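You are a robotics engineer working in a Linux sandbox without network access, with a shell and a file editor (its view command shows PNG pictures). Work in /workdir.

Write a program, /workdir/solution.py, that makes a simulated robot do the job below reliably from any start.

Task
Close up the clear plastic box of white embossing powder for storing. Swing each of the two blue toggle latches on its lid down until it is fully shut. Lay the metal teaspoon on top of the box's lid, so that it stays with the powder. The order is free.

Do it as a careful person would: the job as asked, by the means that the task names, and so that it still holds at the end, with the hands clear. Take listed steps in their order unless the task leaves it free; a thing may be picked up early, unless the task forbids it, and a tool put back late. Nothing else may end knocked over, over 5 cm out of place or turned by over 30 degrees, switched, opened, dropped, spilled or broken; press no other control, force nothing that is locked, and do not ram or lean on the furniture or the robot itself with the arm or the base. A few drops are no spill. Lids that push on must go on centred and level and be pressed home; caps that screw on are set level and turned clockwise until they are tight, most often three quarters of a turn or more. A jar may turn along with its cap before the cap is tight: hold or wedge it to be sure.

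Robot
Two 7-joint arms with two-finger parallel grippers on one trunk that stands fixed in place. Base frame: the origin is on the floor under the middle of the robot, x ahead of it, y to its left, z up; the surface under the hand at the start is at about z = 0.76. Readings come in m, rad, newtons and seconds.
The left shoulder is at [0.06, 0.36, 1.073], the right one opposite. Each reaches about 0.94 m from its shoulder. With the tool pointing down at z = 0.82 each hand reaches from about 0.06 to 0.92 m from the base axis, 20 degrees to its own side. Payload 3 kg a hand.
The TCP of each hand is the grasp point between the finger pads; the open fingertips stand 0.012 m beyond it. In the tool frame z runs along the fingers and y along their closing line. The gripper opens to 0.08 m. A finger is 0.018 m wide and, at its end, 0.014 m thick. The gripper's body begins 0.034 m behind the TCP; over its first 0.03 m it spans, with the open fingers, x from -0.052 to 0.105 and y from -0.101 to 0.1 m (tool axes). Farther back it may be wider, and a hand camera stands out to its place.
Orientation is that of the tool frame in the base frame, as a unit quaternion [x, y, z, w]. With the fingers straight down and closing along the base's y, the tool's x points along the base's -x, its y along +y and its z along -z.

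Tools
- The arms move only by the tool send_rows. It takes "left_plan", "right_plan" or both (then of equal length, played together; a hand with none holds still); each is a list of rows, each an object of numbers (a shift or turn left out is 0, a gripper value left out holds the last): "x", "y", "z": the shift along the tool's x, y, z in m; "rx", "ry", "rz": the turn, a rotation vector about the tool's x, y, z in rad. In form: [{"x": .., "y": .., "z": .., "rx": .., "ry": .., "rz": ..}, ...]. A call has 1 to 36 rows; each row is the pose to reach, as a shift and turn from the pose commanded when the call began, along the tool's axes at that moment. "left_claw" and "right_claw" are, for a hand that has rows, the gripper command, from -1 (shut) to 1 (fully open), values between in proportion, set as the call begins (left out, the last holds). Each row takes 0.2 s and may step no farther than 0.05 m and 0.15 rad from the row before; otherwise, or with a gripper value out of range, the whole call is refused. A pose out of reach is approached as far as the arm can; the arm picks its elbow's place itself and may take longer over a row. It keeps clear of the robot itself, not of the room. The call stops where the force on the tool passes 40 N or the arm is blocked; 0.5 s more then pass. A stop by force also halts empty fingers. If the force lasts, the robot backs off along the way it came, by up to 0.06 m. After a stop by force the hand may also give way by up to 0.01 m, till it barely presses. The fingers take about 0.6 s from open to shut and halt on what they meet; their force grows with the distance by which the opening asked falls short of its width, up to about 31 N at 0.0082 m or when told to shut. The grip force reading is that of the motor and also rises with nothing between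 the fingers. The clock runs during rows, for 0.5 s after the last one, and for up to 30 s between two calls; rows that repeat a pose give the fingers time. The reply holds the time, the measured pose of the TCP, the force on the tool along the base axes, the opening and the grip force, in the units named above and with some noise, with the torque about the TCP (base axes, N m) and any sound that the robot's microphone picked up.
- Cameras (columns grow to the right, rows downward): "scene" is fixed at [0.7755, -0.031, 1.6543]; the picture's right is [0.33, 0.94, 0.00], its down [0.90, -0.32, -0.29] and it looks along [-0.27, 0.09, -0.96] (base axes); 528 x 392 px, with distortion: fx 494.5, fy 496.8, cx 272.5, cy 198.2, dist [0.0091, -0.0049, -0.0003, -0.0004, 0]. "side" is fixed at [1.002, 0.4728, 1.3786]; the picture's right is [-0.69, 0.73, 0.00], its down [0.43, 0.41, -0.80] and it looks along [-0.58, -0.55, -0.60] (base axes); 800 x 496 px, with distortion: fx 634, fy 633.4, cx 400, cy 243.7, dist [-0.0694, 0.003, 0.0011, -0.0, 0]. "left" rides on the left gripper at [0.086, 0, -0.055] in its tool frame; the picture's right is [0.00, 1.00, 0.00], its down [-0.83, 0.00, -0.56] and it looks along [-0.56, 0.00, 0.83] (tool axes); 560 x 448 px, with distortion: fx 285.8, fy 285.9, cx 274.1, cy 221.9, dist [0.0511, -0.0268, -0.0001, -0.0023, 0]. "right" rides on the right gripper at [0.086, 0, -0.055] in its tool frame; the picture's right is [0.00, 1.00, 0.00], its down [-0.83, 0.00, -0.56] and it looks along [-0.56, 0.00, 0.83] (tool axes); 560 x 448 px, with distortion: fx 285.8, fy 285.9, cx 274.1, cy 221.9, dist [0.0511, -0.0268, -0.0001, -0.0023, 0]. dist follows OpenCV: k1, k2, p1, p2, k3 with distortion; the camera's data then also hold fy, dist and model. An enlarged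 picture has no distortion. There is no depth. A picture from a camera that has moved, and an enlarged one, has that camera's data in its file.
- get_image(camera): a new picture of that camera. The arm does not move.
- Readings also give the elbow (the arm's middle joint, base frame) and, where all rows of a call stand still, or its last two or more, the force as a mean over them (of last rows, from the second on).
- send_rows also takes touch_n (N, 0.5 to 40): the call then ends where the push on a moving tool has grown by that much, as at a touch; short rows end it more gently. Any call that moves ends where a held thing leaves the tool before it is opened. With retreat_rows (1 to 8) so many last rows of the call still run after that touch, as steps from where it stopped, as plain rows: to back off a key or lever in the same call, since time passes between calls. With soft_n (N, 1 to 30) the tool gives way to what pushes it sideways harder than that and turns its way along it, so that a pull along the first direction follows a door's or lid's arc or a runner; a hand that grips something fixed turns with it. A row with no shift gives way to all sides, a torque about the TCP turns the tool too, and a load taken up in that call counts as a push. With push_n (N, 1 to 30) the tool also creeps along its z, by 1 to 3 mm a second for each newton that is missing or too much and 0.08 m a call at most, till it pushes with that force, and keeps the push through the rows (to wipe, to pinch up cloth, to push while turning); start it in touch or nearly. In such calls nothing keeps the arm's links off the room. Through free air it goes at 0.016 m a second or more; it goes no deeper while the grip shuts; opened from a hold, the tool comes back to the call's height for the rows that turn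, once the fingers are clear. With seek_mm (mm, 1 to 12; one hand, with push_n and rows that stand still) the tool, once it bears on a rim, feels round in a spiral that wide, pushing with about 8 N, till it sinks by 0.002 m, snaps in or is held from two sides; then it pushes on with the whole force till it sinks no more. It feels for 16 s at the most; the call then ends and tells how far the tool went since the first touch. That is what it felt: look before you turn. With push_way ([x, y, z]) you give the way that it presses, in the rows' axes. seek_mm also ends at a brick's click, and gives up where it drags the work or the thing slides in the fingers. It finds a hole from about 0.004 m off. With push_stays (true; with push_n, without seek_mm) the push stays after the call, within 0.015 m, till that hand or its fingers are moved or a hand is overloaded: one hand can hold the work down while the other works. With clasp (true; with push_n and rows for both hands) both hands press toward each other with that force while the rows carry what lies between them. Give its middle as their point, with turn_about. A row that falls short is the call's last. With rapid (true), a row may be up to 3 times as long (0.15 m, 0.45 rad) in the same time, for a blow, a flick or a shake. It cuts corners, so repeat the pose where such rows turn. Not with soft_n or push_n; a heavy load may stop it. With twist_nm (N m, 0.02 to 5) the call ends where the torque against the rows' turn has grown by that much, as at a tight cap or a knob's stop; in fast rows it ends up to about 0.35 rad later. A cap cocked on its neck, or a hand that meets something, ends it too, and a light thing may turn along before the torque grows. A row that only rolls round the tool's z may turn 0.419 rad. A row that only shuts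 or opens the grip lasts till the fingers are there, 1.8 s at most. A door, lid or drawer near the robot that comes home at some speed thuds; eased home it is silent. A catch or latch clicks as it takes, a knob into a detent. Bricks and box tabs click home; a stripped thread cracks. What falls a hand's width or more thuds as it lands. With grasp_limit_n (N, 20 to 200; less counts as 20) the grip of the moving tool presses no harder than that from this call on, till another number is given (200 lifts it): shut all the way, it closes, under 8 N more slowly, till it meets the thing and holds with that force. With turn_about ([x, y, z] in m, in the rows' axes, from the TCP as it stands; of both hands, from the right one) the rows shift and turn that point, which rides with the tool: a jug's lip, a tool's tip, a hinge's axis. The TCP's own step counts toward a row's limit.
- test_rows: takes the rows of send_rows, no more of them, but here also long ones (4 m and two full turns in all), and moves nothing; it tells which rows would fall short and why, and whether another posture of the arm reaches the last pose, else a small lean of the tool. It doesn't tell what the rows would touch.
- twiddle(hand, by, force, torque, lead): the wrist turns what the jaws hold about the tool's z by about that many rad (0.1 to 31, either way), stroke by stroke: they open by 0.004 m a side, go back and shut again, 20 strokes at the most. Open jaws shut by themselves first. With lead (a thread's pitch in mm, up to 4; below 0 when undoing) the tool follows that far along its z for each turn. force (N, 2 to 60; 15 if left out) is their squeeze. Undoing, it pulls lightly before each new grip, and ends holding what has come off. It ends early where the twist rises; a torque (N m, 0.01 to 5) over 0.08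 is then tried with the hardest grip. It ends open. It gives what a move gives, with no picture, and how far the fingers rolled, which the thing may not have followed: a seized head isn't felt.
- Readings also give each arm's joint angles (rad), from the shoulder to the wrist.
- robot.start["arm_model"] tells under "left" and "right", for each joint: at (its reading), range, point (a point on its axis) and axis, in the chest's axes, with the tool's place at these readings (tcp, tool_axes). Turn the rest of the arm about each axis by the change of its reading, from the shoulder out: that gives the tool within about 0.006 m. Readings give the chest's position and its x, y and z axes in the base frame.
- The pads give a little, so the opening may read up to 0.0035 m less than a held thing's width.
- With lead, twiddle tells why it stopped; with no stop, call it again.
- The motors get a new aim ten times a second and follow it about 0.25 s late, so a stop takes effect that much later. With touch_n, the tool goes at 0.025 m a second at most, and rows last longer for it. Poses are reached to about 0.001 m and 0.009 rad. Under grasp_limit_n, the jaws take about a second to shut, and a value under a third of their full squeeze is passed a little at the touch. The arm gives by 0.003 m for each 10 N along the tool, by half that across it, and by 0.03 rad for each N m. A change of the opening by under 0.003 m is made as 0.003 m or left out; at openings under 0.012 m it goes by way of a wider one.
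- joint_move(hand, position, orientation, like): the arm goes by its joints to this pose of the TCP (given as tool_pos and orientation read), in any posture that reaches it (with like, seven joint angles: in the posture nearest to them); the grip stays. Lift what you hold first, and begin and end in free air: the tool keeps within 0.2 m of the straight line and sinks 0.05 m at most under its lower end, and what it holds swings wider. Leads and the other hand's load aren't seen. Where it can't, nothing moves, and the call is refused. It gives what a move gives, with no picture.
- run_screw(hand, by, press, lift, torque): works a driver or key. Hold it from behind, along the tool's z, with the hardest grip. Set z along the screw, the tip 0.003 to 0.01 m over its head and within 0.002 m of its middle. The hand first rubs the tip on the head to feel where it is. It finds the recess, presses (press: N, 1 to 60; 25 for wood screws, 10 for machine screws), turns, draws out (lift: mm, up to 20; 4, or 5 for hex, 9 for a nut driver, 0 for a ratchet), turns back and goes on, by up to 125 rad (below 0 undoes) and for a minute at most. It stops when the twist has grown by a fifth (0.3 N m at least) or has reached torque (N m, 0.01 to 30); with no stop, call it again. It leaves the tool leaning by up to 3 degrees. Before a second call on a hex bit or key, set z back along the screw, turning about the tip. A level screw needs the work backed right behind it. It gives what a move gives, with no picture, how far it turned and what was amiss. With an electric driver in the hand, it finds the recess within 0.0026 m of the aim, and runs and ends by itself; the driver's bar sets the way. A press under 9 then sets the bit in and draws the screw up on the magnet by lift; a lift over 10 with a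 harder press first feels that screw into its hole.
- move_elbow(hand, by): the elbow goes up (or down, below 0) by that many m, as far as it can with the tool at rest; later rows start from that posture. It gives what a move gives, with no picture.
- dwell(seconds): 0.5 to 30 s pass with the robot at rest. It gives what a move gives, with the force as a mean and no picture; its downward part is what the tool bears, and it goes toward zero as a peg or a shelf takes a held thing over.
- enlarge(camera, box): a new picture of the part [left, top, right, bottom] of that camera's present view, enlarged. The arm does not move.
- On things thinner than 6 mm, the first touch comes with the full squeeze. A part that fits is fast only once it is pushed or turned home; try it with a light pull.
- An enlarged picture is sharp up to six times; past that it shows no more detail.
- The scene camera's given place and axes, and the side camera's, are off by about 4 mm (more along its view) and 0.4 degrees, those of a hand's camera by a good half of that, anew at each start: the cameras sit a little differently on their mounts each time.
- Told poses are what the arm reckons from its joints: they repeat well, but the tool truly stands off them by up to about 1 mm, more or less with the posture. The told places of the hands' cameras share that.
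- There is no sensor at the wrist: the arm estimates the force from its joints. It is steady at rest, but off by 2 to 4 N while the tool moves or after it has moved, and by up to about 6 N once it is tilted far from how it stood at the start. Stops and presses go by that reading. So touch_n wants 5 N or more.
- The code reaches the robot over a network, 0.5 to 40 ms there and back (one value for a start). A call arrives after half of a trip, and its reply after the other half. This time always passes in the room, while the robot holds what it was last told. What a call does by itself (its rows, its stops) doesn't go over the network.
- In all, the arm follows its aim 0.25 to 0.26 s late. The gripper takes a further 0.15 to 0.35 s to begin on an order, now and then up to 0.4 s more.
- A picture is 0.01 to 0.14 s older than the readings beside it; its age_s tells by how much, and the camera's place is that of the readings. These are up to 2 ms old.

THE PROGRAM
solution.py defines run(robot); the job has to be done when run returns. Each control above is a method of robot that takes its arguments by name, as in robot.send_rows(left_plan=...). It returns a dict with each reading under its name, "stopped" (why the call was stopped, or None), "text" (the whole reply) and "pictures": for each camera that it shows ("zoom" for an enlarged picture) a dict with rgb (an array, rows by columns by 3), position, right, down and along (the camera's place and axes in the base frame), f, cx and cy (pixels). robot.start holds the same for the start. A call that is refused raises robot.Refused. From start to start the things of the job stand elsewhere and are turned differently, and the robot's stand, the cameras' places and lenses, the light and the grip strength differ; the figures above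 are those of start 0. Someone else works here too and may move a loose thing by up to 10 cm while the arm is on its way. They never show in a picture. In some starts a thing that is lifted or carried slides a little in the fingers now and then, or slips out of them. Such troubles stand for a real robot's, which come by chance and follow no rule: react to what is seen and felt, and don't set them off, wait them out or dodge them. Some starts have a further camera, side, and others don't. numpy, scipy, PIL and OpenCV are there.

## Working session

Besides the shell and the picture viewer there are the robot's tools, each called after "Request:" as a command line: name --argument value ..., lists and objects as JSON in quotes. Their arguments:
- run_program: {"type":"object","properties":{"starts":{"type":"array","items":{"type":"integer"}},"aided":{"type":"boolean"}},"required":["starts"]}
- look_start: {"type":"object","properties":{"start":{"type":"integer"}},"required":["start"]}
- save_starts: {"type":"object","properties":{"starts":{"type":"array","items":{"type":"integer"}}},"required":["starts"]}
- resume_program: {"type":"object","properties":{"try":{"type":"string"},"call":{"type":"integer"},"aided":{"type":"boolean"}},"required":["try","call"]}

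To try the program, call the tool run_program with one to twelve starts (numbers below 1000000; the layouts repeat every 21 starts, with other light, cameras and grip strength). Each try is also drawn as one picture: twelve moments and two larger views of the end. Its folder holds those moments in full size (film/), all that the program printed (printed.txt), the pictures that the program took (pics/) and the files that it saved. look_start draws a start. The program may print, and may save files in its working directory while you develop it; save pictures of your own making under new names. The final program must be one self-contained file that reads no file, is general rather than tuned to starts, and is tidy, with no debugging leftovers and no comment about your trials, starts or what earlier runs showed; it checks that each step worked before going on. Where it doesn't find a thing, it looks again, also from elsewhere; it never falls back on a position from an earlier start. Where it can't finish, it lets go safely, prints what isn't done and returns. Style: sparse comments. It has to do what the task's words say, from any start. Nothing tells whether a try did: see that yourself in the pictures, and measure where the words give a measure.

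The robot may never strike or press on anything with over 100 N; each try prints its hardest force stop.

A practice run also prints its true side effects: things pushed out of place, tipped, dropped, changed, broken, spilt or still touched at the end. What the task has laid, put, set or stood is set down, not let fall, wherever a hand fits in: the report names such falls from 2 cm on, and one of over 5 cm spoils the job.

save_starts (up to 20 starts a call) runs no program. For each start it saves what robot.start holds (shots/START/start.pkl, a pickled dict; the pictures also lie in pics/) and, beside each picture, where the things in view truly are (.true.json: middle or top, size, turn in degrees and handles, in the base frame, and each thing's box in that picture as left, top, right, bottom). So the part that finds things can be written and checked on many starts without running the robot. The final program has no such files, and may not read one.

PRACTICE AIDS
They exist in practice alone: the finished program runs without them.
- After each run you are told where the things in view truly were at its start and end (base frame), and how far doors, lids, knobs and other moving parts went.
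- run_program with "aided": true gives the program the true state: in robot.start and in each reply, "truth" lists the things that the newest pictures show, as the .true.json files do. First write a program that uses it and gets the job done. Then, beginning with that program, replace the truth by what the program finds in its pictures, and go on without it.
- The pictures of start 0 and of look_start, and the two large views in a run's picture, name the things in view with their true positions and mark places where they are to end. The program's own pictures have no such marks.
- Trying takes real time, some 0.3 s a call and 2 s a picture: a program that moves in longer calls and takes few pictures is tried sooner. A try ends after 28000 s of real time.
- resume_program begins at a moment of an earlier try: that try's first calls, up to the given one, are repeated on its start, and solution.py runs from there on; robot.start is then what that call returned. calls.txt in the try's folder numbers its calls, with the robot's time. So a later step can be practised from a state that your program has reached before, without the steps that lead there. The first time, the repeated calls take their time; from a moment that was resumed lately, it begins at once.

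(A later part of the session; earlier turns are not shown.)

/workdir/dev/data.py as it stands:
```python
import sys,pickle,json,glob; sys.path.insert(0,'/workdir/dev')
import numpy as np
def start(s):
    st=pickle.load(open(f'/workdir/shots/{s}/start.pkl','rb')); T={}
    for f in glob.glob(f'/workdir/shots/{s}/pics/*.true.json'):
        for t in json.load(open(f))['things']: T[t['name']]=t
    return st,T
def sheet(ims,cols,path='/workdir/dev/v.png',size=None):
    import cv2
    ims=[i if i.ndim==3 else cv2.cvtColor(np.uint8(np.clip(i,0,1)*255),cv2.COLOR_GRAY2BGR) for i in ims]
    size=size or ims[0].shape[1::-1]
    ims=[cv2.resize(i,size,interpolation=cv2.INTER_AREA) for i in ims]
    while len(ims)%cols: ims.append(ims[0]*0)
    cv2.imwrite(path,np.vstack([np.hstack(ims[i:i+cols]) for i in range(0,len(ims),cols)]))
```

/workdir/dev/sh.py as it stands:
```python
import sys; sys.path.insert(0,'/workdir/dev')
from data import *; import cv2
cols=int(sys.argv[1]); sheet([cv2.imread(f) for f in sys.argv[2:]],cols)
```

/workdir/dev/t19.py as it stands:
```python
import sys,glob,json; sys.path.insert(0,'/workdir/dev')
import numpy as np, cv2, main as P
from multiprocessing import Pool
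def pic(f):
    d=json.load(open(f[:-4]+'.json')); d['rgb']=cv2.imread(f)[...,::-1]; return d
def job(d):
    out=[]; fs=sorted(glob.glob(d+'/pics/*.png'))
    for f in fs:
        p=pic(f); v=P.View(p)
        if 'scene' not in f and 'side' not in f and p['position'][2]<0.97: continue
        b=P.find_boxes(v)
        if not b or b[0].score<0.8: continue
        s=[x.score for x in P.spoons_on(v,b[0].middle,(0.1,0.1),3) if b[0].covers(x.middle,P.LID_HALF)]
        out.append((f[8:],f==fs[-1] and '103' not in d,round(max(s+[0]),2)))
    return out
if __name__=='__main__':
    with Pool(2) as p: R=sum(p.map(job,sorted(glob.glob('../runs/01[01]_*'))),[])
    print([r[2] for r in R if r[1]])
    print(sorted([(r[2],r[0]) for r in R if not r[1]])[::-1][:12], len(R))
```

```bash
cd /workdir; sed -n 1,400p dev/main.py
```

```text
"""Shuts both latches of the embossing powder box, then lays the teaspoon on its lid."""
from contextlib import suppress
from itertools import cycle
from typing import NamedTuple

import cv2
import numpy as np
from scipy.optimize import minimize
from scipy.spatial.transform import Rotation

ATTEMPTS = 24
UP = np.array([0.0, 0.0, 1.0])
TABLE_Z = 0.76
TABLE_MIDDLE, TABLE_HALF = np.array([0.56, 0.0, TABLE_Z]), (0.42, 0.7)

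SIDE = {"left": 1, "right": -1}
SHOULDER = {"left": np.array([0.06, 0.36]), "right": np.array([0.06, -0.36])}
FINGERTIP, HALF_FINGER = 0.012, 0.009
TRAVEL_Z, VIEWING_Z = 0.89, 1.0
# Spots (x, y) for the left hand; the right hand's mirror them.
PARKING, SURVEY = (0.5, 0.48), ((0.42, 0.45), (0.42, 0.15), (0.68, 0.15), (0.68, 0.45))
# Outline (y, z; mm) of an open finger on its camera-side face: the black pad and the grey bone behind it.
FINGER_PAD = [(40.1, 7), (49.4, 7), (49.4, -6.2), (48.4, -6.2), (39.6, -14.9), (36.6, -12.5), (36.6, -1)]
FINGER_BONE = [(49.4, 7), (53.1, 7), (53.1, -7), (57.1, -13), (45.1, -20), (39.6, -14.9), (48.4, -6.2), (49.4, -6.2)]

# The box, about the middle of its lid's top.
LID_HEIGHT, LID_HALF = 0.059, np.array([0.092, 0.07])
GASKET_HALF, GASKET_CORNER, GASKET_DEPTH = np.array([0.087, 0.063]), 0.016, 0.0035
HINGE_REACH, HINGE_DEPTH, LATCH_HALF_WIDTH = 0.0905, 0.001, 0.043
# Flange, plate and hook of a shut latch about its hinge: (outward, sideways, up) ranges in mm.
LATCH_PARTS = [((0.5, 5.3), (-43, 43), (-1.8, -0.3)), ((4.3, 5.5), (-43, 43), (-16.8, -0.3)),
               ((-0.8, 4.5), (-28, 28), (-17, -14.8))]

# The spoon, about the spot under its middle, with the bowl ahead.
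SPOON_HALF, SPOON_RISE, BOWL_START, GRASP_SPOT = 0.07, 0.009, 0.022, -0.004
HANDLE_WIDTHS = (0.0035, 0.009)


class Setback(Exception):
    """A step didn't work. hint is where to look next for the thing, if that is known."""

    def __init__(self, why, hint=None):
        super().__init__(why)
        self.hint = hint


# Geometry

def level(angle):
    return np.array([np.cos(angle), np.sin(angle), 0.0])


def wrap(angle, period=2 * np.pi):
    return (angle + period / 2) % period - period / 2


def grid(origin, half, step):
    """Level points about origin, by rows of y and columns of x."""
    x, y = (np.arange(-round(h / step), round(h / step) + 1) * step for h in half)
    return origin + x[None, :, None] * level(0) + y[:, None, None] * level(np.pi / 2)


class Place(NamedTuple):
    """Where a thing lies: its middle, the direction of its length, and how well it matched."""
    middle: np.ndarray
    yaw: float
    score: float = 0.0

    def axes(self):
        return np.array([level(self.yaw), level(self.yaw + np.pi / 2), UP])

    def points(self, local):
        return self.middle + np.asarray(local) @ self.axes()

    def covers(self, points, half):
        return bool((np.abs((points - self.middle) @ self.axes().T)[..., :2] < half).all())

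    def near(self, other, distance):
        """Whether the two lie on one level within distance of each other, and are turned about as little."""
        apart = self.middle - other.middle
        return (np.linalg.norm(apart[:2]) < distance and abs(apart[2]) < LID_HEIGHT / 2
                and abs(wrap(self.yaw - other.yaw, np.pi)) < 10 * distance)

    def slid_to(self, other):
        """The other place, at this one's height."""
        return other._replace(middle=np.array([*other.middle[:2], self.middle[2]]))


# Vision

def colour_cast(picture):
    """The tint of a picture whose lightest things, such as the table, are white."""
    pixels = np.asarray(picture["rgb"], np.float32)[..., :3].reshape(-1, 3)
    pixels = pixels[pixels.max(1) < 250] + 1
    light = pixels[pixels.min(1) >= np.percentile(pixels.min(1), 85)]
    return np.median(light / light.mean(1, keepdims=True), 0)


class View:
    """A white-balanced picture and its camera."""

    def __init__(self, picture, cast):
        self.rgb = np.asarray(picture["rgb"], np.float32)[..., :3] / cast
        self.position = np.array(picture["position"], float)
        self.axes = np.column_stack([picture[k] for k in ("right", "down", "along")]).astype(float)
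        self.focal = np.array([picture["f"], picture.get("fy", picture["f"])], float)
        self.centre = np.array([picture["cx"], picture["cy"]], float)
        self.dist = np.zeros(5) if picture.get("dist") is None else np.array(picture["dist"], float)
        self.clear = np.ones(self.rgb.shape[:2], np.uint8)

    def project(self, points):
        """Pixels of points; those behind the camera or far outside its view land off the picture."""
        local = (np.asarray(points, float) - self.position) @ self.axes
        depth = np.maximum(local[..., 2], 1e-4)
        x, y = local[..., 0] / depth, local[..., 1] / depth
        k1, k2, p1, p2, k3 = self.dist
        r2 = x * x + y * y
        gain = 1 + r2 * (k1 + r2 * (k2 + r2 * k3))
        bent = np.stack([x * gain + 2 * p1 * x * y + p2 * (r2 + 2 * x * x),
                         y * gain + 2 * p2 * x * y + p1 * (r2 + 2 * y * y)], -1)
        return np.where((r2 < 2.5)[..., None], bent * self.focal + self.centre, -1e3)

    def silhouette(self, *solids):
        """The pixels covered by convex solids, each given by its corners."""
        drawn = np.zeros(self.clear.shape, np.uint8)
        for corners in solids:
            cv2.fillConvexPoly(drawn, cv2.convexHull(np.int32(np.round(self.project(corners) * 16))), 1, shift=4)
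        return drawn > 0

    def hide_fingers(self, tcp, frame, opening):
        outline = ((-0.005, 0.013), (0.016, 0.013), (-0.005, -0.016), (0.005, -0.034), (0.032, -0.027))
        fingers = np.array([[(x, side * (opening / 2 + y), z) for x in (-0.01, 0.01) for y, z in outline]
                            for side in (-1, 1)])
        self.clear[self.silhouette(*(tcp + fingers @ frame.T))] = 0

    def sample(self, image, points):
        """The image's values at a grid of points, and which of them are in sight."""
        pixels = self.project(points).astype(np.float32)
        return (cv2.remap(image, pixels, None, cv2.INTER_LINEAR, borderMode=cv2.BORDER_REPLICATE),
                cv2.remap(self.clear, pixels, None, cv2.INTER_NEAREST) > 0)

    def top_view(self, image, points, step):
        """Like sample, smoothed so that a coarse grid misses no thin line."""
        nearest = max(self.position[2] - points[0, 0, 2], 0.05)
        return self.sample(cv2.GaussianBlur(image, (0, 0), max(0.4 * step * self.focal[0] / nearest, 0.3)), points)

    def violet(self):
        red, green, blue = np.moveaxis(self.rgb, -1, 0)
        return np.clip((blue - green - 0.6 * np.abs(green - red)) / (blue + 15), 0, 1)


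def correlation(a, b):
    a, b = a - a.mean(), b - b.mean()
    return float(a @ b / (np.linalg.norm(a) * np.linalg.norm(b) + 1e-9))


def climb(score, start, steps):
    """The local maximum of score near start, as (argument, value)."""
    start, steps = np.asarray(start, float), np.asarray(steps)
    simplex = np.vstack([np.zeros(len(start)), np.eye(len(start))])
    found = minimize(lambda q: -score(start + q * steps), simplex[0], method="Nelder-Mead",
                     options={"initial_simplex": simplex, "xatol": 0.03, "fatol": 1e-3, "maxfev": 400})
    return start + found.x * steps, -found.fun


def best_matches(layer, plane, pattern, radius, period, count):
    """The places where pattern(along, across), turned any way, best matches a top view of the plane."""
    spots = grid(np.zeros(3), (radius, radius), plane[0, 1, 0] - plane[0, 0, 0])
    padded = np.pad(np.float32(layer), len(spots) // 2)
    best, best_yaw = np.full(layer.shape, -1.0), np.zeros(layer.shape)
    for yaw in np.arange(0, period, np.radians(4)):
        shape, window = pattern(spots @ level(yaw), spots @ level(yaw + np.pi / 2))
        window = window / window.sum()
        shape = shape - (shape * window).sum()
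        kernel = shape * window / np.sqrt((shape ** 2 * window).sum())
        product, mean, square = (cv2.matchTemplate(image, np.float32(weights), cv2.TM_CCORR) for image, weights in
                                 ((padded, kernel), (padded, window), (padded ** 2, window)))
        score = product / np.sqrt(np.maximum(square - mean ** 2, 0) + 0.01)
        best_yaw[score > best] = yaw
        best = np.maximum(best, score)
    places = []
    for _ in range(count):
        at = np.unravel_index(best.argmax(), best.shape)
        places.append(Place(plane[at], best_yaw[at], best[at]))
        best[np.linalg.norm(plane - plane[at], axis=-1) < 0.04] = -1
    return places


def ranked(places, least):
    return sorted((place for place in places if place.score >= least), key=lambda place: -place.score)


def mount_error(view, tcp, frame):
    """How far a hand's camera sits off its told place (in its own axes), from where it shows the open fingers."""
    spots = [(y, z) for y in np.arange(36, 60, 0.7) for z in np.arange(-20, 9, 0.7)]
    depth = np.array([[cv2.pointPolygonTest(np.float32(outline), spot, True) for spot in spots]
                      for outline in (FINGER_PAD, FINGER_BONE)])
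    on_finger = depth.max(0) > 0
    pattern = np.tile(np.clip(depth[1] - depth[0], -1, 1)[on_finger], 2)
    points = np.array([[(9, side * y, z) for y, z in np.array(spots)[on_finger]] for side in (-1, 1)])
    points = tcp + points / 1000 @ frame.T
    shade = np.log(view.rgb.mean(-1) + 20)

    def match(shift):
        return correlation(view.sample(shade, points - view.axes @ shift)[0].ravel(), pattern)

    sideways, ahead = np.arange(-0.006, 0.0061, 0.002), np.arange(-0.012, 0.0121, 0.004)
    first = max(((a, b, c) for a in sideways for b in sideways for c in ahead), key=match)
    shift, score = climb(match, first, 0.001)
    return shift if score > 0.8 else np.zeros(3)


def gasket_distance(along, across):
    beyond = np.abs(np.stack([along, across], -1)) - (GASKET_HALF - GASKET_CORNER)
    return np.linalg.norm(np.maximum(beyond, 0), axis=-1) + np.minimum(beyond.max(-1), 0) - GASKET_CORNER


def lid_pattern(along, across):
    distance = gasket_distance(along, across)
    latch = (np.abs(across) < LATCH_HALF_WIDTH) & (distance > 0) & (np.abs(along) > GASKET_HALF[0])
    shape = np.maximum(np.exp(-0.5 * (distance / 0.003) ** 2), latch)
    return shape, (distance > -0.03) & (distance < np.where(latch, 0.006, 0.012))


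def fit_box(view, guess):
    """The lid's top near a guess, scored by how well the violet gasket under it fits."""
    spots = grid(-GASKET_DEPTH * UP, GASKET_HALF + 0.012, 0.0013).reshape(-1, 3)
    distance = gasket_distance(spots[:, 0], spots[:, 1])
    band = (np.abs(distance) < 0.006) & (np.abs(spots[:, 1]) > LATCH_HALF_WIDTH + 0.004)
    spots, ridge = spots[band][None], np.exp(-0.5 * (distance[band] / 0.002) ** 2)
    violet = np.minimum(view.violet(), 0.35)

    def match(pose):
        values, seen = view.sample(violet, Place(pose[:3], pose[3]).points(spots))
        return correlation(values[seen], ridge[seen[0]]) if seen.mean() > 0.6 else 0.0

    steps = (0.002, 0.002, 0.002, 0.02)
    pose, _ = climb(match, [*guess.middle, guess.yaw], steps)
    # Only the corners pin the lid lengthwise, so that way is scanned for a better fit.
    slid = (pose + [*shift * level(pose[3]), 0] for shift in np.linspace(-0.045, 0.045, 61))
    pose, score = climb(match, max(slid, key=match), steps)
    return Place(pose[:3], wrap(pose[3], np.pi), score)


def find_boxes(view, around=None):
    """What looks like the box, best first, anywhere on the table or around a place."""
    step = 0.003
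    middle, half = (TABLE_MIDDLE, TABLE_HALF) if around is None else (around.middle, (0.2, 0.2))
    plane = grid(np.array([*middle[:2], TABLE_Z + LID_HEIGHT]), half, step)
    violet, seen = view.top_view(view.violet(), plane - GASKET_DEPTH * UP, step)
    guesses = best_matches(np.minimum(violet / 0.2, 1) * seen, plane, lid_pattern, 0.12, np.pi, 2)
    return ranked((fit_box(view, guess) for guess in guesses), 0.5 if around is None else 0.65)


def latch_is_shut(view, box, outward):
    """Whether the blue patch at the box's outward end looks more like a shut latch than one at any other angle."""
    hinge = box.middle + HINGE_REACH * outward - HINGE_DEPTH * UP
    axes = np.array([outward, np.cross(UP, outward), UP])
    sweep, *parts = (np.array([(r, s, z) for r in rs for s in ss for z in zs]) / 1000 @ axes
                     for rs, ss, zs in [((-6, 20), (-50, 50), (-20, 10))] + LATCH_PARTS)
    blue = (view.violet() > 0.38) & view.silhouette(hinge + sweep)

    def overlap(angle):
        swing = Rotation.from_rotvec(-np.radians(angle) * axes[1])
        drawn = (view.silhouette(*(hinge + shift * outward + swing.apply(part) for part in parts))
                 for shift in np.linspace(-0.001, 0.001, 5))
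        return max(np.count_nonzero(shape & blue) / max(np.count_nonzero(shape | blue), 1) for shape in drawn)

    return overlap(0) > max(0.7, *(overlap(angle) for angle in range(10, 101, 10)))


def spoon_distance(along, across):
    bowl = (np.hypot((along - 0.0455) / 0.0235, across / 0.0145) - 1) * 0.016
    half_width = np.interp(along, [-0.06, 0.015], [0.004, 0.002])
    return np.minimum(bowl, np.hypot(np.maximum(np.abs(along + 0.021) - 0.046, 0), across) - half_width)


def spoon_pattern(along, across):
    distance = spoon_distance(along, across)
    return np.clip(0.8 - distance / 0.003, 0, 1), (distance < 0.014) * np.where(along < BOWL_START, 1.0, 0.5)


def steel(view, plane):
    """A top view by millimetres, how steel-like (grey, glinting, unlike the ground) each spot is, and what is seen."""
    top, seen = view.top_view(view.rgb, plane, 0.001)
    ground = cv2.medianBlur(np.uint8(np.clip(top, 0, 255)), 45)
    apart = np.abs(np.log((np.minimum(top, 255) + 25) / (ground + np.float32(25)))).max(-1)
    shade = np.log(top.mean(-1) + 25)
    glint = cv2.GaussianBlur(np.abs(shade - cv2.GaussianBlur(shade, (0, 0), 1.2)), (0, 0), 0.8)
    grey = np.clip(2.2 - 10 * np.ptp(top, axis=-1) / (top.max(-1) + 15), 0, 1)
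    layer = grey * (0.4 * np.minimum(apart / 0.35, 1) + 0.6 * np.minimum(glint / 0.045, 1))
    layer = cv2.morphologyEx(layer, cv2.MORPH_CLOSE, cv2.getStructuringElement(cv2.MORPH_ELLIPSE, (7, 7)))
    return top, layer * seen, seen


def fit_spoon(view, guess, share_seen=0.6):
    """The spoon near a guess, scored by its shape and marked down for what a steel spoon wouldn't show."""
    around = grid(np.zeros(3), (0.11, 0.05), 0.001)
    around[..., 2] = np.interp(around[..., 0], [-SPOON_HALF, 0.015], [0.004, 0.012])
    top, layer, seen = steel(view, guess.points(around))
    spots = grid(np.zeros(3), (0.09, 0.03), 0.001)
    along, across = spots[..., 0], spots[..., 1]
    shape, window = spoon_pattern(along, across)

    def warp(image, pose):
        cells = (Place(np.array([*pose[:2], 0]), pose[2]).points(spots) - around[0, 0])[..., :2] * 1000
        return cv2.remap(np.float32(image), np.float32(cells), None, cv2.INTER_LINEAR)

    def match(pose):
        used = (window > 0) & (warp(seen, pose) > 0.9)
        return correlation(warp(layer, pose)[used], shape[used]) if used[window > 0].mean() > share_seen else 0.0

    pose, score = climb(match, np.zeros(3), [0.002, 0.001, 0.02])
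    bright, layer, distance = warp(top, pose).mean(-1), warp(layer, pose), spoon_distance(along, across)
    shade = np.log(bright + 25)
    bowl, handle = (distance < 0) & (along > BOWL_START), (distance < 0) & (along < BOWL_START)
    left, right = (np.median(shade[(distance > 0.005) & (distance < 0.012) & (side * across > 0)]) for side in (1, -1))
    faults = [0.55 - layer[bowl].mean(), 0.4 - layer[handle].mean(),
              0.55 - np.median(bright[bowl]) / np.median(view.rgb),
              2 * (abs(shade[bowl & (distance < -0.003)].std() - 0.22) - 0.08),
              0.5 * (abs(left - right) - 0.25)]
    return Place(guess.points([*pose[:2], 0]), wrap(guess.yaw + pose[2]), score - np.maximum(faults, 0).sum())


def spoons_on(view, middle, half, count):
    plane = grid(middle, half, 0.001)
    layer = cv2.blur(steel(view, plane + SPOON_RISE * UP)[1], (3, 3))
    guesses = best_matches(layer[::2, ::2], plane[::2, ::2], spoon_pattern, 0.086, 2 * np.pi, count)
    return [fit_spoon(view, guess) for guess in guesses]


def find_spoons(view, box, around=None):
    """What looks like the spoon, best first: on the lid, and anywhere on the table or around a place."""
    middle, half = (TABLE_MIDDLE, TABLE_HALF) if around is None else (around.middle, (0.2, 0.2))
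    on_table = spoons_on(view, np.array([*middle[:2], TABLE_Z]), half, 8 if around is None else 4)
    on_lid = spoons_on(view, box.middle, LID_HALF + 0.02, 3)

    def behind_lid(spoon):
        sight = view.position - spoon.middle
        return box.covers(spoon.middle + sight * (box.middle[2] - spoon.middle[2]) / sight[2], LID_HALF)

    return ranked([spoon for spoon in on_table if not behind_lid(spoon)]
                  + [spoon for spoon in on_lid if box.covers(spoon.middle, LID_HALF + 0.015)], 0.64)


# Motion

def down_frame(heading):
    """The tool pointing down, its camera looking along heading."""
    return np.column_stack([-level(heading), level(heading + np.pi / 2), -UP])


def easy_heading(hand, position, heading, period=2 * np.pi):
    """The heading, give or take whole periods, that lies nearest to the middle of the wrist's range."""
    x, y = position[:2] - SHOULDER[hand]
    middle = np.arctan2(y, x) - SIDE[hand] * np.pi / 4
    return middle + wrap(heading - middle, period)


class Stand(NamedTuple):
    """A hand's TCP, its heading, and its lean from straight down as a turn in its own axes."""
    position: np.ndarray
    heading: float
    lean: np.ndarray = np.zeros(3)

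    def frame(self):
        return down_frame(self.heading) @ Rotation.from_rotvec(self.lean).as_matrix()

    def raised(self, by):
        """Drawn back along the fingers till it is that much higher."""
        pointing = self.frame()[:, 2]
        return self._replace(position=self.position + by / pointing[2] * pointing)


def aloft(hand, spot, heading):
    return Stand(np.array([spot[0], SIDE[hand] * spot[1], VIEWING_Z]), SIDE[hand] * heading)


class Rig:
    """The robot with its hands pointing down. Goals are {hand: Stand}."""

    def __init__(self, robot):
        self.robot, self.reading = robot, robot.start
        pictures = robot.start["pictures"]
        self.casts = {camera: colour_cast(picture) for camera, picture in pictures.items()}
        self.first_views = {camera: View(picture, self.casts[camera]) for camera, picture in pictures.items()}
        self.mount = {hand: mount_error(self.first_views[hand], *self.pose(hand)) for hand in SIDE}
        self.winding = {hand: easy_heading(hand, self.pose(hand)[0], 0.0) for hand in SIDE}

    def pose(self, hand):
        return (np.array(self.reading[hand + "_tool_pos"], float),
                Rotation.from_quat(self.reading[hand + "_orientation"]).as_matrix())

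    def stand(self, hand):
        position, frame = self.pose(hand)
        x, y = self.reading[hand + "_orientation"][:2]
        heading = self.winding[hand] + wrap(2 * np.arctan2(-x, y) - self.winding[hand])
        return Stand(position, heading, Rotation.from_matrix(down_frame(heading).T @ frame).as_rotvec())

    def holds_handle(self, hand):
```

```bash
cd /workdir; sed -n 400,820p dev/main.py
```

```text
    def holds_handle(self, hand):
        return HANDLE_WIDTHS[0] < self.reading[hand + "_grip_width"] < HANDLE_WIDTHS[1]

    def look(self, camera):
        view = View(self.robot.get_image(camera=camera)["pictures"][camera], self.casts[camera])
        if camera in SIDE:
            view.position += view.axes @ self.mount[camera]
            view.hide_fingers(*self.pose(camera), self.reading[camera + "_grip_width"])
        return view

    def line(self, hand, goal, shares):
        """Stands at these shares of the straight way to a goal."""
        start = self.stand(hand)
        turn = wrap(goal.heading - start.heading)
        heading = start.heading + turn if abs(turn) < 0.5 else easy_heading(hand, goal.position, goal.heading)
        end = goal._replace(heading=heading)
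        return [Stand(*(a + (b - a) * share for a, b in zip(start, end))) for share in shares]

    def rows(self, hand, stands):
        start, frame = self.pose(hand)
        steps = [[*frame.T @ (stand.position - start), *Rotation.from_matrix(frame.T @ stand.frame()).as_rotvec()]
                 for stand in stands]
        return [dict(zip(("x", "y", "z", "rx", "ry", "rz"), map(float, step))) for step in steps]

    def reaches(self, first, then):
        """Whether the hands could go to the first goals, and on to the others."""
        ways = {hand: self.line(hand, goal, np.linspace(0.1, 1, 10)) + [then[hand]] for hand, goal in first.items()}
        reply = self.robot.test_rows(**{hand + "_plan": self.rows(hand, way) for hand, way in ways.items()})
        return "short" not in reply["text"]

    def move(self, goals, step=0.04, claw=None, touch=None):
        """Goes straight to the goals and tells whether a touch of that force ended the way."""
        count = 1
        for hand, goal in goals.items():
            start, end = self.line(hand, goal, (0, 1))
            turn = abs(end.heading - start.heading) + np.linalg.norm(end.lean - start.lean)
            count = max(count, np.linalg.norm(end.position - start.position) / step, turn / 0.13)
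        shares = np.linspace(0, 1, int(np.ceil(count)) + 1)[1:]
        ways = {hand: self.line(hand, goal, shares) for hand, goal in goals.items()}
        options = {} if touch is None else {"touch_n": touch}
        if claw is not None:
            options.update({hand + "_claw": claw for hand in goals})
        for first in range(0, len(shares), 22):
            plans = {hand + "_plan": self.rows(hand, way[first:first + 22]) for hand, way in ways.items()}
            try:
                self.reading = self.robot.send_rows(**plans, **options)
            except self.robot.Refused as refusal:
                raise Setback(str(refusal)) from refusal
            self.winding = {hand: self.stand(hand).heading for hand in SIDE}
            stopped = self.reading["stopped"]
            if stopped and touch and "the force" in stopped:
                return True
            if stopped:
                raise Setback(stopped)
        if any(np.linalg.norm(self.pose(hand)[0] - goal.position) > 0.012 for hand, goal in goals.items()):
            raise Setback("a hand fell short of its goal")
        return False

    def lift(self, hand, height, **options):
        return self.move({hand: self.stand(hand).raised(height)}, **options)

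    def claw(self, hand, value):
        self.lift(hand, 0, claw=value)

    def rise(self, height=TRAVEL_Z, step=0.03):
        stands = {hand: self.stand(hand) for hand in SIDE}
        goals = {hand: stand.raised(height - stand.position[2])
                 for hand, stand in stands.items() if stand.position[2] < height - 0.005}
        if goals:
            self.move(goals, step)

    def park(self, hands=SIDE):
        self.rise()
        goals = {hand: aloft(hand, PARKING, 0) for hand in hands}
        if any(np.linalg.norm(self.pose(hand)[0] - goal.position) > 0.02 for hand, goal in goals.items()):
            self.move(goals, claw=1)

    def views(self):
        """Pictures of the table: from the fixed cameras with the arms aside, then from hands that pass over it."""
        self.park()
        yield from (self.look(camera) for camera in self.casts if camera not in SIDE)
        for spot in SURVEY:
            self.move({hand: aloft(hand, spot, -np.pi / 2) for hand in SIDE}, claw=1)
            yield from map(self.look, SIDE)


# Finding and retrying

def search(views, find, failed=()):
    """The most promising sighting, marked down for failures there; looks on only while it is doubtful."""
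    def promise(place):
        return place.score - 0.04 * sum(place.near(other, 0.03) for other in failed)

    seen = []
    for view in views:
        seen += find(view)
        if any(promise(place) > 0.76 for place in seen):
            break
    return max(seen, key=promise, default=None)


def persist(rig, name, find, attempt, guess=None):
    """Calls attempt(place) till it works, following its hints and searching anew when they lead nowhere."""
    failed = []
    for _ in range(ATTEMPTS):
        guess = guess or search(rig.views(), find, failed)
        if guess is None:
            raise Setback(f"the {name} was not found")
        try:
            return attempt(guess)
        except Setback as setback:
            print(f"Setback: {setback}.")
            failed.append(guess)
            guess = setback.hint if len(failed) % 4 else None
            rig.rise()
    raise Setback(f"{ATTEMPTS} attempts failed")


def confirm(name, sightings, expected, slack):
    """The best sighting of a thing, if that is where it was expected."""
    if not sightings:
        raise Setback(f"the {name} is not in sight")
    if not sightings[0].near(expected, slack):
        raise Setback(f"the {name} is not where it was", sightings[0])
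    return sightings[0]


# The latches

def latch_way(box, hand):
    """The way from the box's middle to the latch on that hand's side."""
    return level(box.yaw % np.pi) * SIDE[hand]


def latch_goals(box, hands, gap, height):
    """The fingers' flanks gap outside the hinges and their tips height above them, the cameras looking inward."""
    goals = {}
    for hand in hands:
        outward = latch_way(box, hand)
        position = box.middle + (HINGE_REACH + gap + HALF_FINGER) * outward + (height - HINGE_DEPTH + FINGERTIP) * UP
        goals[hand] = Stand(position, np.arctan2(-outward[1], -outward[0]))
    return goals


def see_box(rig, hands, expected, slack):
    """The box as the hands see it together (their errors largely cancel), and each one's view and sighting."""
    views = {hand: rig.look(hand) for hand in hands}
    found = {hand: find_boxes(view, expected) for hand, view in views.items()}
    confirm("box", ranked(sum(found.values(), []), 0), expected, slack + 0.004)
    own = {hand: boxes[0] for hand, boxes in found.items() if boxes}
    turn = np.mean([wrap(box.yaw - expected.yaw, np.pi) for box in own.values()])
    box = Place(np.mean([box.middle for box in own.values()], 0), expected.yaw + turn)
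    return confirm("box", [box], expected, slack), {hand: (views[hand], own[hand]) for hand in own}


def press_latches(rig, box, hands, gap):
    """Wipes a finger down past each latch, presses it in toward the box and looks whether it is shut."""
    rig.park([hand for hand in SIDE if hand not in hands])
    rig.move(latch_goals(box, hands, 0, 0.12), claw=1)
    box, _ = see_box(rig, hands, box, 0.03)
    rig.move(latch_goals(box, hands, gap, 0.04))
    see_box(rig, hands, box, 0.005)
    rig.move(latch_goals(box, hands, gap, 0.018), claw=-0.3)
    if not rig.move(latch_goals(box, hands, gap, -0.019), step=0.004, touch=8):
        rig.move(latch_goals(box, hands, 0.002, -0.019), step=0.001, touch=6)
        rig.move(latch_goals(box, hands, gap + 0.004, -0.019), step=0.005)
    rig.rise()
    rig.move(latch_goals(box, hands, 0, 0.12), claw=1)
    box, sights = see_box(rig, hands, box, 0.03)
    for hand in hands:
        if hand not in sights or not latch_is_shut(*sights[hand], latch_way(box, hand)):
            raise Setback(f"the {hand} latch is not seen to be shut", box)
    return box


def shut_latches(rig):
    gaps = cycle((0.0105, 0.0115, 0.0125))

    def attempt(box):
        gap = next(gaps)
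        together = rig.reaches(latch_goals(box, SIDE, 0, 0.12), latch_goals(box, SIDE, gap, -0.019))
        for hands in [list(SIDE)] if together else [[hand] for hand in SIDE]:
            box = press_latches(rig, box, hands, gap)
        return box

    return persist(rig, "box", find_boxes, attempt, search(rig.first_views.values(), find_boxes))


# The spoon

class Grip(NamedTuple):
    """How a hand takes the spoon. It keeps its lean till it lets go, so that the spoon stays level."""
    hand: str
    heading: float
    lean: np.ndarray

    def over(self, place, height):
        """The goal with the fingers pointing at a place and closing across it, their lower tip at that height."""
        stand = Stand(place.middle, self.heading + wrap(place.yaw - self.heading, np.pi), self.lean)
        dip = np.abs(self.lean[:2]) @ (0.024, HALF_FINGER)
        lowest = stand._replace(position=place.middle + dip * UP - FINGERTIP * stand.frame()[:, 2])
        return {self.hand: lowest.raised(height)}

    def opening(self):
        return -0.5 if self.lean.any() else 0.0


def grasp_spot(spoon):
    return spoon._replace(middle=spoon.points([GRASP_SPOT, 0, 0]))


def lean_from(box, spoon):
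    """The turn that tips a hand at the spoon away from the box, so that its body clears the lid."""
    beside = box.axes()[:2] @ (spoon.middle - box.middle)
    away = (beside - np.clip(beside, -LID_HALF, LID_HALF)) @ box.axes()[:2]
    gap = np.linalg.norm(away)
    if spoon.middle[2] > TABLE_Z or not 0 < gap < 0.13:
        return np.zeros(3)
    return np.cross(UP, away / gap) * min(0.014 / (gap + 0.024), 0.25)


def choose_grip(rig, spoon, box, misses):
    """A grip that reaches the spoon. After misses: from its other end, or leaning past what may be in the way."""
    flip, roll = ((0, 0), (np.pi, 0), (0, 0.2), (0, -0.2))[misses // 2 % 4]
    lean = lean_from(box, grasp_spot(spoon))
    for hand in sorted(SIDE, key=lambda hand: abs(np.linalg.norm(spoon.middle[:2] - SHOULDER[hand]) - 0.5)):
        rig.park([other for other in SIDE if other != hand])
        for turn in (flip, flip + np.pi):
            heading = easy_heading(hand, spoon.middle, spoon.yaw, np.pi) + turn
            grip = Grip(hand, heading, lean @ down_frame(heading) if lean.any() else np.array([roll, 0.0, 0.0]))
            if rig.reaches(grip.over(spoon, 0.12), grip.over(spoon, 0)):
                return grip
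    raise Setback("the spoon is out of reach")


def lower(rig, grip, place, lowest):
    """Lowers the hand ever more slowly, to that height over a place or till it touches; tells the height reached."""
    for height, step, touch in ((0.019, 0.004, 8), (0.006, 0.002, 8), (lowest, 0.0007, 6)):
        if rig.move(grip.over(place, height), step=step, touch=touch):
            break
    return rig.pose(grip.hand)[0][2] - grip.over(place, 0)[grip.hand].position[2]


def sweep_past(rig, box, place):
    """Draws shut, tipped fingers toward the robot along the box's side at a place: over the lid's rim, then under."""
    beside = box.axes()[:2] @ (place.middle - box.middle)
    side = np.argmax(np.abs(beside) - LID_HALF)
    outward, along = box.axes()[side] * np.sign(beside[side]), box.axes()[1 - side]
    heading = np.arctan2(outward[1], outward[0] - 0.6)
    run = -np.sign(along[0]) * (LID_HALF[1 - side] + 0.015) * along
    rim = box.middle + LID_HALF[side] * outward
    passes = [(Place(middle - run, heading), Place(middle + 1.3 * run, heading))
              for middle in (rim - 0.018 * outward, rim - LID_HEIGHT * UP)]
    for hand in sorted(SIDE, key=lambda hand: SIDE[hand] * outward[1]):
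        rig.park([other for other in SIDE if other != hand])
        grip = Grip(hand, heading, np.array([0.0, 0.6, 0.0]))
        if outward[0] < 0 and all(rig.reaches(grip.over(way[0], 0.12), grip.over(end, 0))
                                  for way in passes for end in way):
            for start, end in passes:
                rig.move(grip.over(start, 0.12), claw=-1)
                rig.move(grip.over(end, lower(rig, grip, start, 0.005)), step=0.005, touch=10)
                rig.rise()
            return


def clear_from_rim(rig, box, place):
    """Sweeps a spoon that may lie or lean against the box into the open; it then has to be found anew."""
    if box.covers(place.middle, LID_HALF + 0.022) and not box.covers(place.middle, LID_HALF - 0.045):
        sweep_past(rig, box, place)
        raise Setback("the spoon seemed to lie against the box")


def see_spoon(rig, grip, box, guess):
    rig.move(grip.over(guess, 0.12), claw=1)
    sightings = find_spoons(rig.look(grip.hand), box, guess)
    if not sightings:
        clear_from_rim(rig, box, guess)
    return confirm("spoon", sightings, guess, 0.03)


def check_spoon(rig, grip, spoon):
    seen = fit_spoon(rig.look(grip.hand), spoon, share_seen=0.35)
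    if seen.score < 0.3 or not seen.near(spoon, 0.012):
        raise Setback("the spoon is not where it was", spoon)


def pick_up(rig, grip, spoon, till_touch):
    """Closes the fingers on the handle, just above what it lies on or touching that, with looks on the way down."""
    rig.move(grip.over(grasp_spot(spoon), 0.07), claw=grip.opening())
    check_spoon(rig, grip, spoon)
    if lower(rig, grip, grasp_spot(spoon), -0.006 if till_touch else 0.0015) > 0.007:
        raise Setback("the fingers did not get down beside the spoon", spoon)
    check_spoon(rig, grip, spoon)
    rig.claw(grip.hand, -1)
    if not rig.holds_handle(grip.hand):
        rig.claw(grip.hand, grip.opening())
        raise Setback("the fingers did not close on the handle", spoon)


def let_go(rig, grip):
    rig.claw(grip.hand, -0.5)
    rig.lift(grip.hand, 0.03, step=0.01)


def set_on_lid(rig, grip, box):
    """Carries the held spoon to the middle of the lid, lowers it till it bears there and lets go."""
    grip = grip._replace(heading=easy_heading(grip.hand, box.middle, box.yaw, np.pi))
    for _ in range(5):
        above = grip.over(box, 0.03)
        rig.rise(above[grip.hand].position[2], step=0.015)
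        rig.move(above, step=0.025)
        found = find_boxes(rig.look(grip.hand), box)
        if not found:
            rig.lift(grip.hand, 0.08, step=0.02)
            found = find_boxes(rig.look(grip.hand), box)
        if not found:
            break
        steady = found[0].near(box, 0.008)
        box = box.slid_to(found[0])
        if steady and abs(lower(rig, grip, box, -0.01)) < 0.007:
            found = find_boxes(rig.look(grip.hand), box) or [box]
            if found[0].near(box, 0.025) and rig.holds_handle(grip.hand):
                let_go(rig, grip)
                return box
    raise Setback("the spoon could not be set on the lid")


def put_back(rig, grip, spoon):
    """Carries the held spoon back as far as the arm gets, lowers it till it bears and lets go."""
    with suppress(Setback):
        rig.rise()
        rig.move(grip.over(grasp_spot(spoon), 0.09), step=0.025)
    if rig.holds_handle(grip.hand):
        rig.lift(grip.hand, TABLE_Z - rig.pose(grip.hand)[0][2], step=0.002, touch=6)
        let_go(rig, grip)


def check_laid(rig, hand, box):
    rig.move({hand: Stand(box.middle + 0.13 * UP, rig.stand(hand).heading)}, claw=1)
    view = rig.look(hand)
    box = (find_boxes(view, box) or [box])[0]
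    spoons = ranked(spoons_on(view, box.middle, LID_HALF + 0.02, 3), 0.5)
    ends = [[-SPOON_HALF, 0, 0], [SPOON_HALF, 0, 0]]
    if not any(box.covers(spoon.middle, 0.03) and box.covers(spoon.points(ends), LID_HALF) for spoon in spoons):
        raise Setback("the spoon is not seen to lie well on the lid", box)


def lay_spoon(rig, box):
    misses = 0

    def attempt(guess):
        nonlocal box, misses
        grip = choose_grip(rig, guess, box, misses)
        spoon = see_spoon(rig, grip, box, guess)
        misses += 1
        if misses % 2 == 0 and spoon.middle[2] == TABLE_Z:
            clear_from_rim(rig, box, spoon)
        pick_up(rig, grip, spoon, till_touch=misses > 1)
        try:
            box = set_on_lid(rig, grip, box)
        except Setback as setback:
            if not rig.holds_handle(grip.hand):
                misses, stand = 0, rig.stand(grip.hand)
                below = box.middle[2] if box.covers(stand.position, LID_HALF + 0.03) else TABLE_Z
                raise Setback("the spoon slipped out", Place(np.array([*stand.position[:2], below]), stand.heading))
            put_back(rig, grip, spoon)
            box = box.slid_to(search(rig.views(), find_boxes) or box)
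            raise Setback(str(setback), spoon)
        check_laid(rig, grip.hand, box)

    persist(rig, "spoon", lambda view: find_spoons(view, box), attempt)


def run(robot):
    rig = Rig(robot)
    undone = ["shutting the latches", "laying the spoon on the lid"]
    try:
        box = shut_latches(rig)
        undone.pop(0)
        lay_spoon(rig, box)
        undone.pop(0)
    except (Setback, robot.Refused) as trouble:
        print(f"Not done: {' and '.join(undone)} ({trouble}).")
    try:
        rig.park()
    except (Setback, robot.Refused) as trouble:
        print(f"The hands are not parked ({trouble}).")
    if not undone:
        print("Done: both latches are shut and the spoon lies on the lid.")
```

View /workdir/runs/033_start153/film.png

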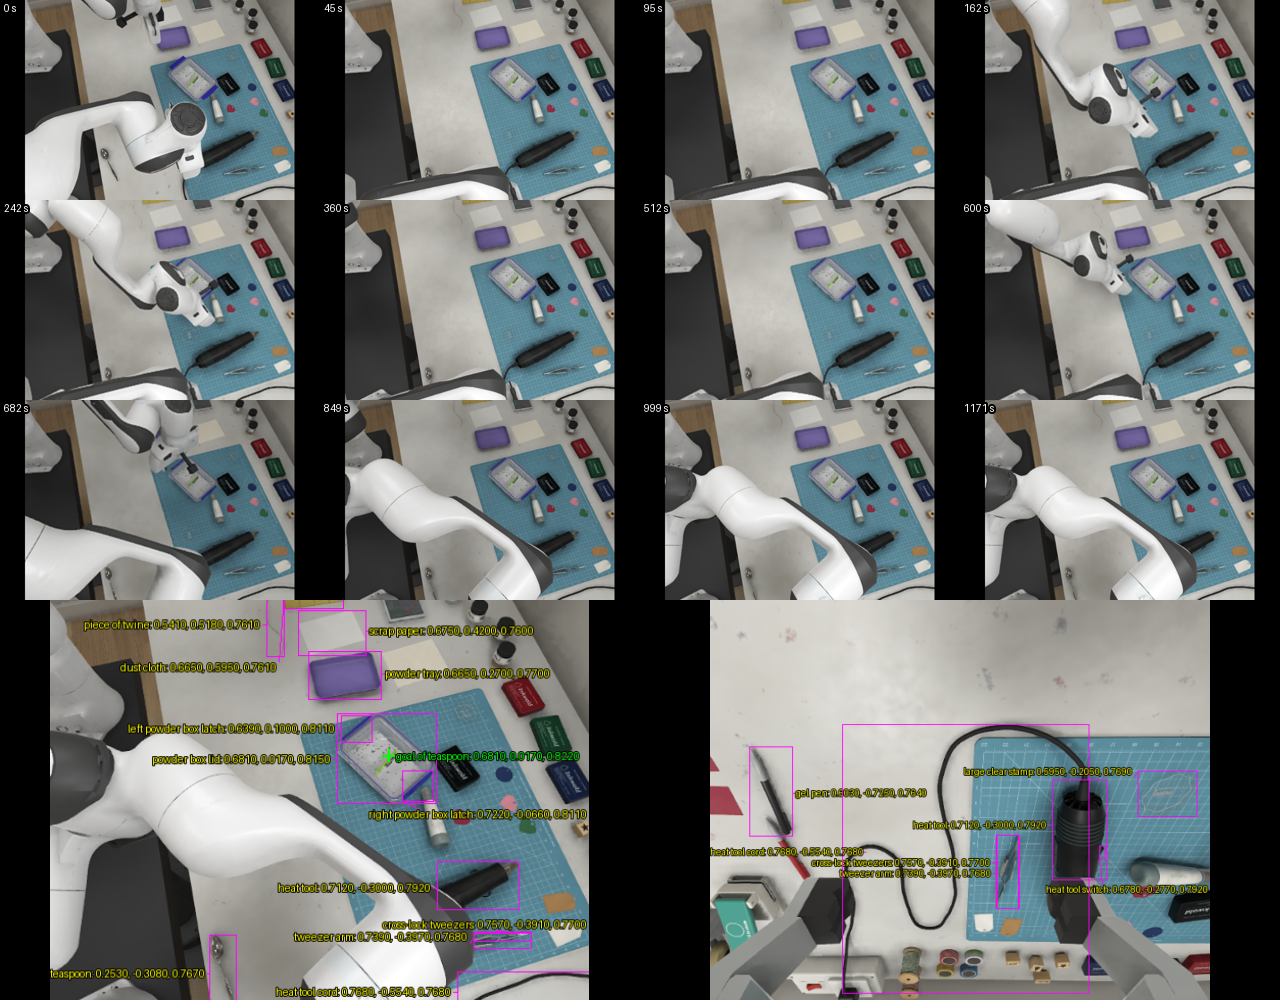

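```bash
cd /workdir; head -90 runs/033_start153/calls.txt | cut -c1-200; ls runs/033_start153/pics | head -80; cat dev/devtail.py; cat dev/build.sh; cat dev/t21.py
```

```text
1 0.7 s test_rows
2 4.4 s send_rows
3 4.4 s get_image
4 4.5 s get_image
5 5.8 s send_rows
6 5.8 s get_image
7 5.9 s get_image
8 7.5 s send_rows
9 10.1 s send_rows
10 12.6 s send_rows
11 13.7 s send_rows
12 14.8 s send_rows
13 16.3 s send_rows
14 16.3 s get_image
15 16.3 s get_image
16 20.6 s send_rows
17 20.6 s get_image
18 22.5 s test_rows
19 27.6 s send_rows
20 27.6 s get_image
21 29.3 s send_rows
22 29.3 s get_image
23 32.5 s send_rows
24 35.1 s send_rows
25 37.1 s send_rows
26 37.1 s get_image
27 38.5 s send_rows
28 38.5 s test_rows
29 39.8 s send_rows
30 39.8 s get_image
31 40.5 s test_rows
32 40.5 s test_rows
33 45.0 s send_rows
34 45.0 s test_rows
35 45.0 s test_rows
36 45.0 s get_image
37 46.9 s get_image
38 51.9 s send_rows
39 51.9 s get_image
40 53.6 s get_image
41 57.5 s send_rows
42 57.6 s get_image
43 59.2 s get_image
44 63.6 s send_rows
45 63.6 s get_image
46 65.4 s get_image
47 69.9 s send_rows
48 69.9 s get_image
49 71.5 s get_image
50 76.4 s send_rows
51 76.5 s test_rows
52 82.2 s send_rows
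53 82.2 s get_image
54 84.2 s send_rows
55 84.3 s get_image
56 87.4 s send_rows
57 88.3 s send_rows
58 90.0 s send_rows
59 95.5 s send_rows
60 95.5 s get_image
61 97.2 s get_image
62 102.2 s send_rows
63 102.3 s get_image
64 104.0 s get_image
65 108.0 s send_rows
66 108.0 s get_image
67 109.7 s get_image
68 113.9 s send_rows
69 113.9 s get_image
70 115.7 s get_image
71 120.3 s send_rows
72 120.3 s get_image
73 122.2 s get_image
74 127.4 s send_rows
75 127.4 s test_rows
76 132.3 s send_rows
77 132.3 s get_image
78 133.1 s test_rows
79 133.2 s test_rows
80 133.2 s test_rows
81 133.2 s test_rows
82 136.9 s send_rows
83 141.8 s send_rows
84 144.2 s send_rows
85 146.5 s send_rows
86 147.4 s send_rows
87 152.3 s send_rows
88 157.2 s send_rows
89 159.0 s send_rows
90 160.1 s send_rows
000_left.json
000_left.png
000_right.json
000_right.png
000_scene.json
000_scene.png
000_side.json
000_side.png
003_left.json
003_left.png
004_right.json
004_right.png
007_left.json
007_left.png
008_right.json
008_right.png
016_left.json
016_left.png
017_right.json
017_right.png
020_scene.json
020_scene.png
024_left.json
024_left.png
026_left.json
026_left.png
031_left.json
031_left.png
035_left.json
035_left.png
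042_scene.json
042_scene.png
043_side.json
043_side.png
046_left.json
046_left.png
047_right.json
047_right.png
050_left.json
050_left.png
051_right.json
051_right.png
054_left.json
054_left.png
055_right.json
055_right.png
058_left.json
058_left.png
059_right.json
059_right.png
065_left.json
065_left.png
067_left.json
067_left.png
074_scene.json
074_scene.png
075_side.json
075_side.png
078_left.json
078_left.png
079_right.json
079_right.png
082_left.json
082_left.png
083_right.json
083_right.png
086_left.json
086_left.png
087_right.json
087_right.png
090_left.json
090_left.png
091_right.json
091_right.png
096_left.json
096_left.png
128_scene.json
128_scene.png
129_side.json
129_side.png


# ---- development logging ----
import functools as _ft, time as _t
_log = open("log.txt", "w", buffering=1)
np.set_printoptions(precision=4, suppress=True, linewidth=200)
def _fmt(r):
    if isinstance(r, Place): return "(%.4f %.4f %.4f %.1f s%.2f)" % (*r.middle, np.degrees(r.yaw), r.score)
    if isinstance(r, list): return " ".join(map(_fmt, r))
    return str(r)
_depth = [0]
def _wrap(name):
    f = globals()[name]
    @_ft.wraps(f)
    def g(*a, **k):
        _depth[0] += 1; t = _t.process_time()
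        try: r = f(*a, **k)
        finally: _depth[0] -= 1
        if _depth[0] == 0: print(" ", name, _fmt(r), "%.1fs" % (_t.process_time() - t), file=_log)
        return r
    globals()[name] = g
for _n in ("find_boxes", "find_spoons", "fit_spoon", "latch_is_shut", "mount_error"): _wrap(_n)
_move, _look, _reaches = Rig.move, Rig.look, Rig.reaches
def _m(self, goals, *a, **k):
    try: return _move(self, goals, *a, **k)
    finally:
        r = self.reading
        print("move t=%.1f" % r["clock"], k, *["%s %s err %s w%.4f F%s" % (h[0], self.pose(h)[0], np.round((self.pose(h)[0] - goals[h].position) * 1000, 1), r[h + "_grip_width"], np.round(r[h + "_ft_force"], 1)) for h in goals], (r.get("stopped") or "")[:90], r.get("heard") or "", file=_log)
def _l(self, c):
    print("look", c, file=_log); return _look(self, c)
def _r(self, *g):
    r = _reaches(self, *g); print("reaches", {h: (round(np.degrees(x.heading)), x.lean) for h, x in g[0].items()}, r, file=_log); return r
Rig.move, Rig.look, Rig.reaches = _m, _l, _r

_Sinit = Setback.__init__
def _si(self, why, hint=None):
    _Sinit(self, why, hint); print("SETBACK", why[:80], file=_log)
Setback.__init__ = _si
#!/bin/sh
cd /workdir/dev
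if [ "$1" = final ]; then cp main.py ../solution.py; else cat main.py devtail.py $1 > ../solution.py; fi
from t19 import *
import re
def tool(p):
    ax=np.column_stack([p[k] for k in ('right','down','along')]); C=np.array([[0,1,0],[-0.8290,0,-0.5592],[-0.5592,0,0.8290]]).T
    R=ax@C.T; return np.array(p['position'])-R@[0.086,0,-0.055],R
def entries(d):
    "pictures of a run with the log lines that follow them"
    fs=[f for f in sorted(glob.glob(d+'/pics/*.png')) if '/000_' not in f]; L=open(d+'/log.txt').read().split('\n')
    idx=[i for i,l in enumerate(L) if l.startswith('look')]; out=[]; k=0
    for i in idx:
        cam=L[i].split()[1]
        while k<len(fs) and not fs[k].endswith(cam+'.png'): k+=1
        if k>=len(fs): break
        w=next((float(re.findall(r'w(0\.\d+)',l)[0]) for l in L[i::-1] if l.startswith('move')),0.08)
        out.append((fs[k],cam,w,L[i+1])); k+=1
    return out
def view(d,f,cam,w):
    p=pic(f); c=P.colour_cast(pic(d+f'/pics/000_{cam}.png')); v=P.View(p,c)
    if cam in P.SIDE:
        p0=pic(d+f'/pics/000_{cam}.png'); v.position+=v.axes@P.mount_error(P.View(p0,c),*tool(p0)); v.hide_fingers(*tool(p),w)
    return v
def job(d):
    out=[]; rng=np.random.default_rng(0)
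    for f,cam,w,l in entries(d)[:60]:
        m=re.match(r'  fit_spoon \((\S+) (\S+) (\S+) (\S+) s(\S+)\)',l)
        if not m: continue
        x,y,z,a,s=map(float,m.groups()); g=P.Place(np.array([x,y,z]),np.radians(a)); v=view(d,f,cam,w)
        t=P.fit_spoon(v,g,0.35); neg=[]
        for _ in range(8):
            q=P.Place(g.middle+P.level(rng.uniform(0,7))*rng.uniform(0.02,0.06),g.yaw+rng.normal()*0.2)
            r=P.fit_spoon(v,q,0.35); neg.append(r.score if r.near(q,0.012) else -1)
        out.append((f[8:],round(v.position[2]-z,3),s,round(t.score,2),round(max(neg),2)))
    return out
if __name__=='__main__':
    with Pool(2) as p: R=sum(p.map(job,sorted(glob.glob('../runs/01[014]_*'))),[])
    for r in sorted(R,key=lambda r:r[3])[:16]: print(*r)
    print(np.sort([r[4] for r in R])[::-1][:20],len(R))
```

```bash
cd /workdir/dev; d=../runs/033_start153/pics; python sh.py 3 $d/020_scene.png $d/024_left.png $d/026_left.png $d/031_left.png $d/035_left.png $d/042_scene.png $d/043_side.png $d/047_right.png $d/051_right.png
```

```text
(no output)
```

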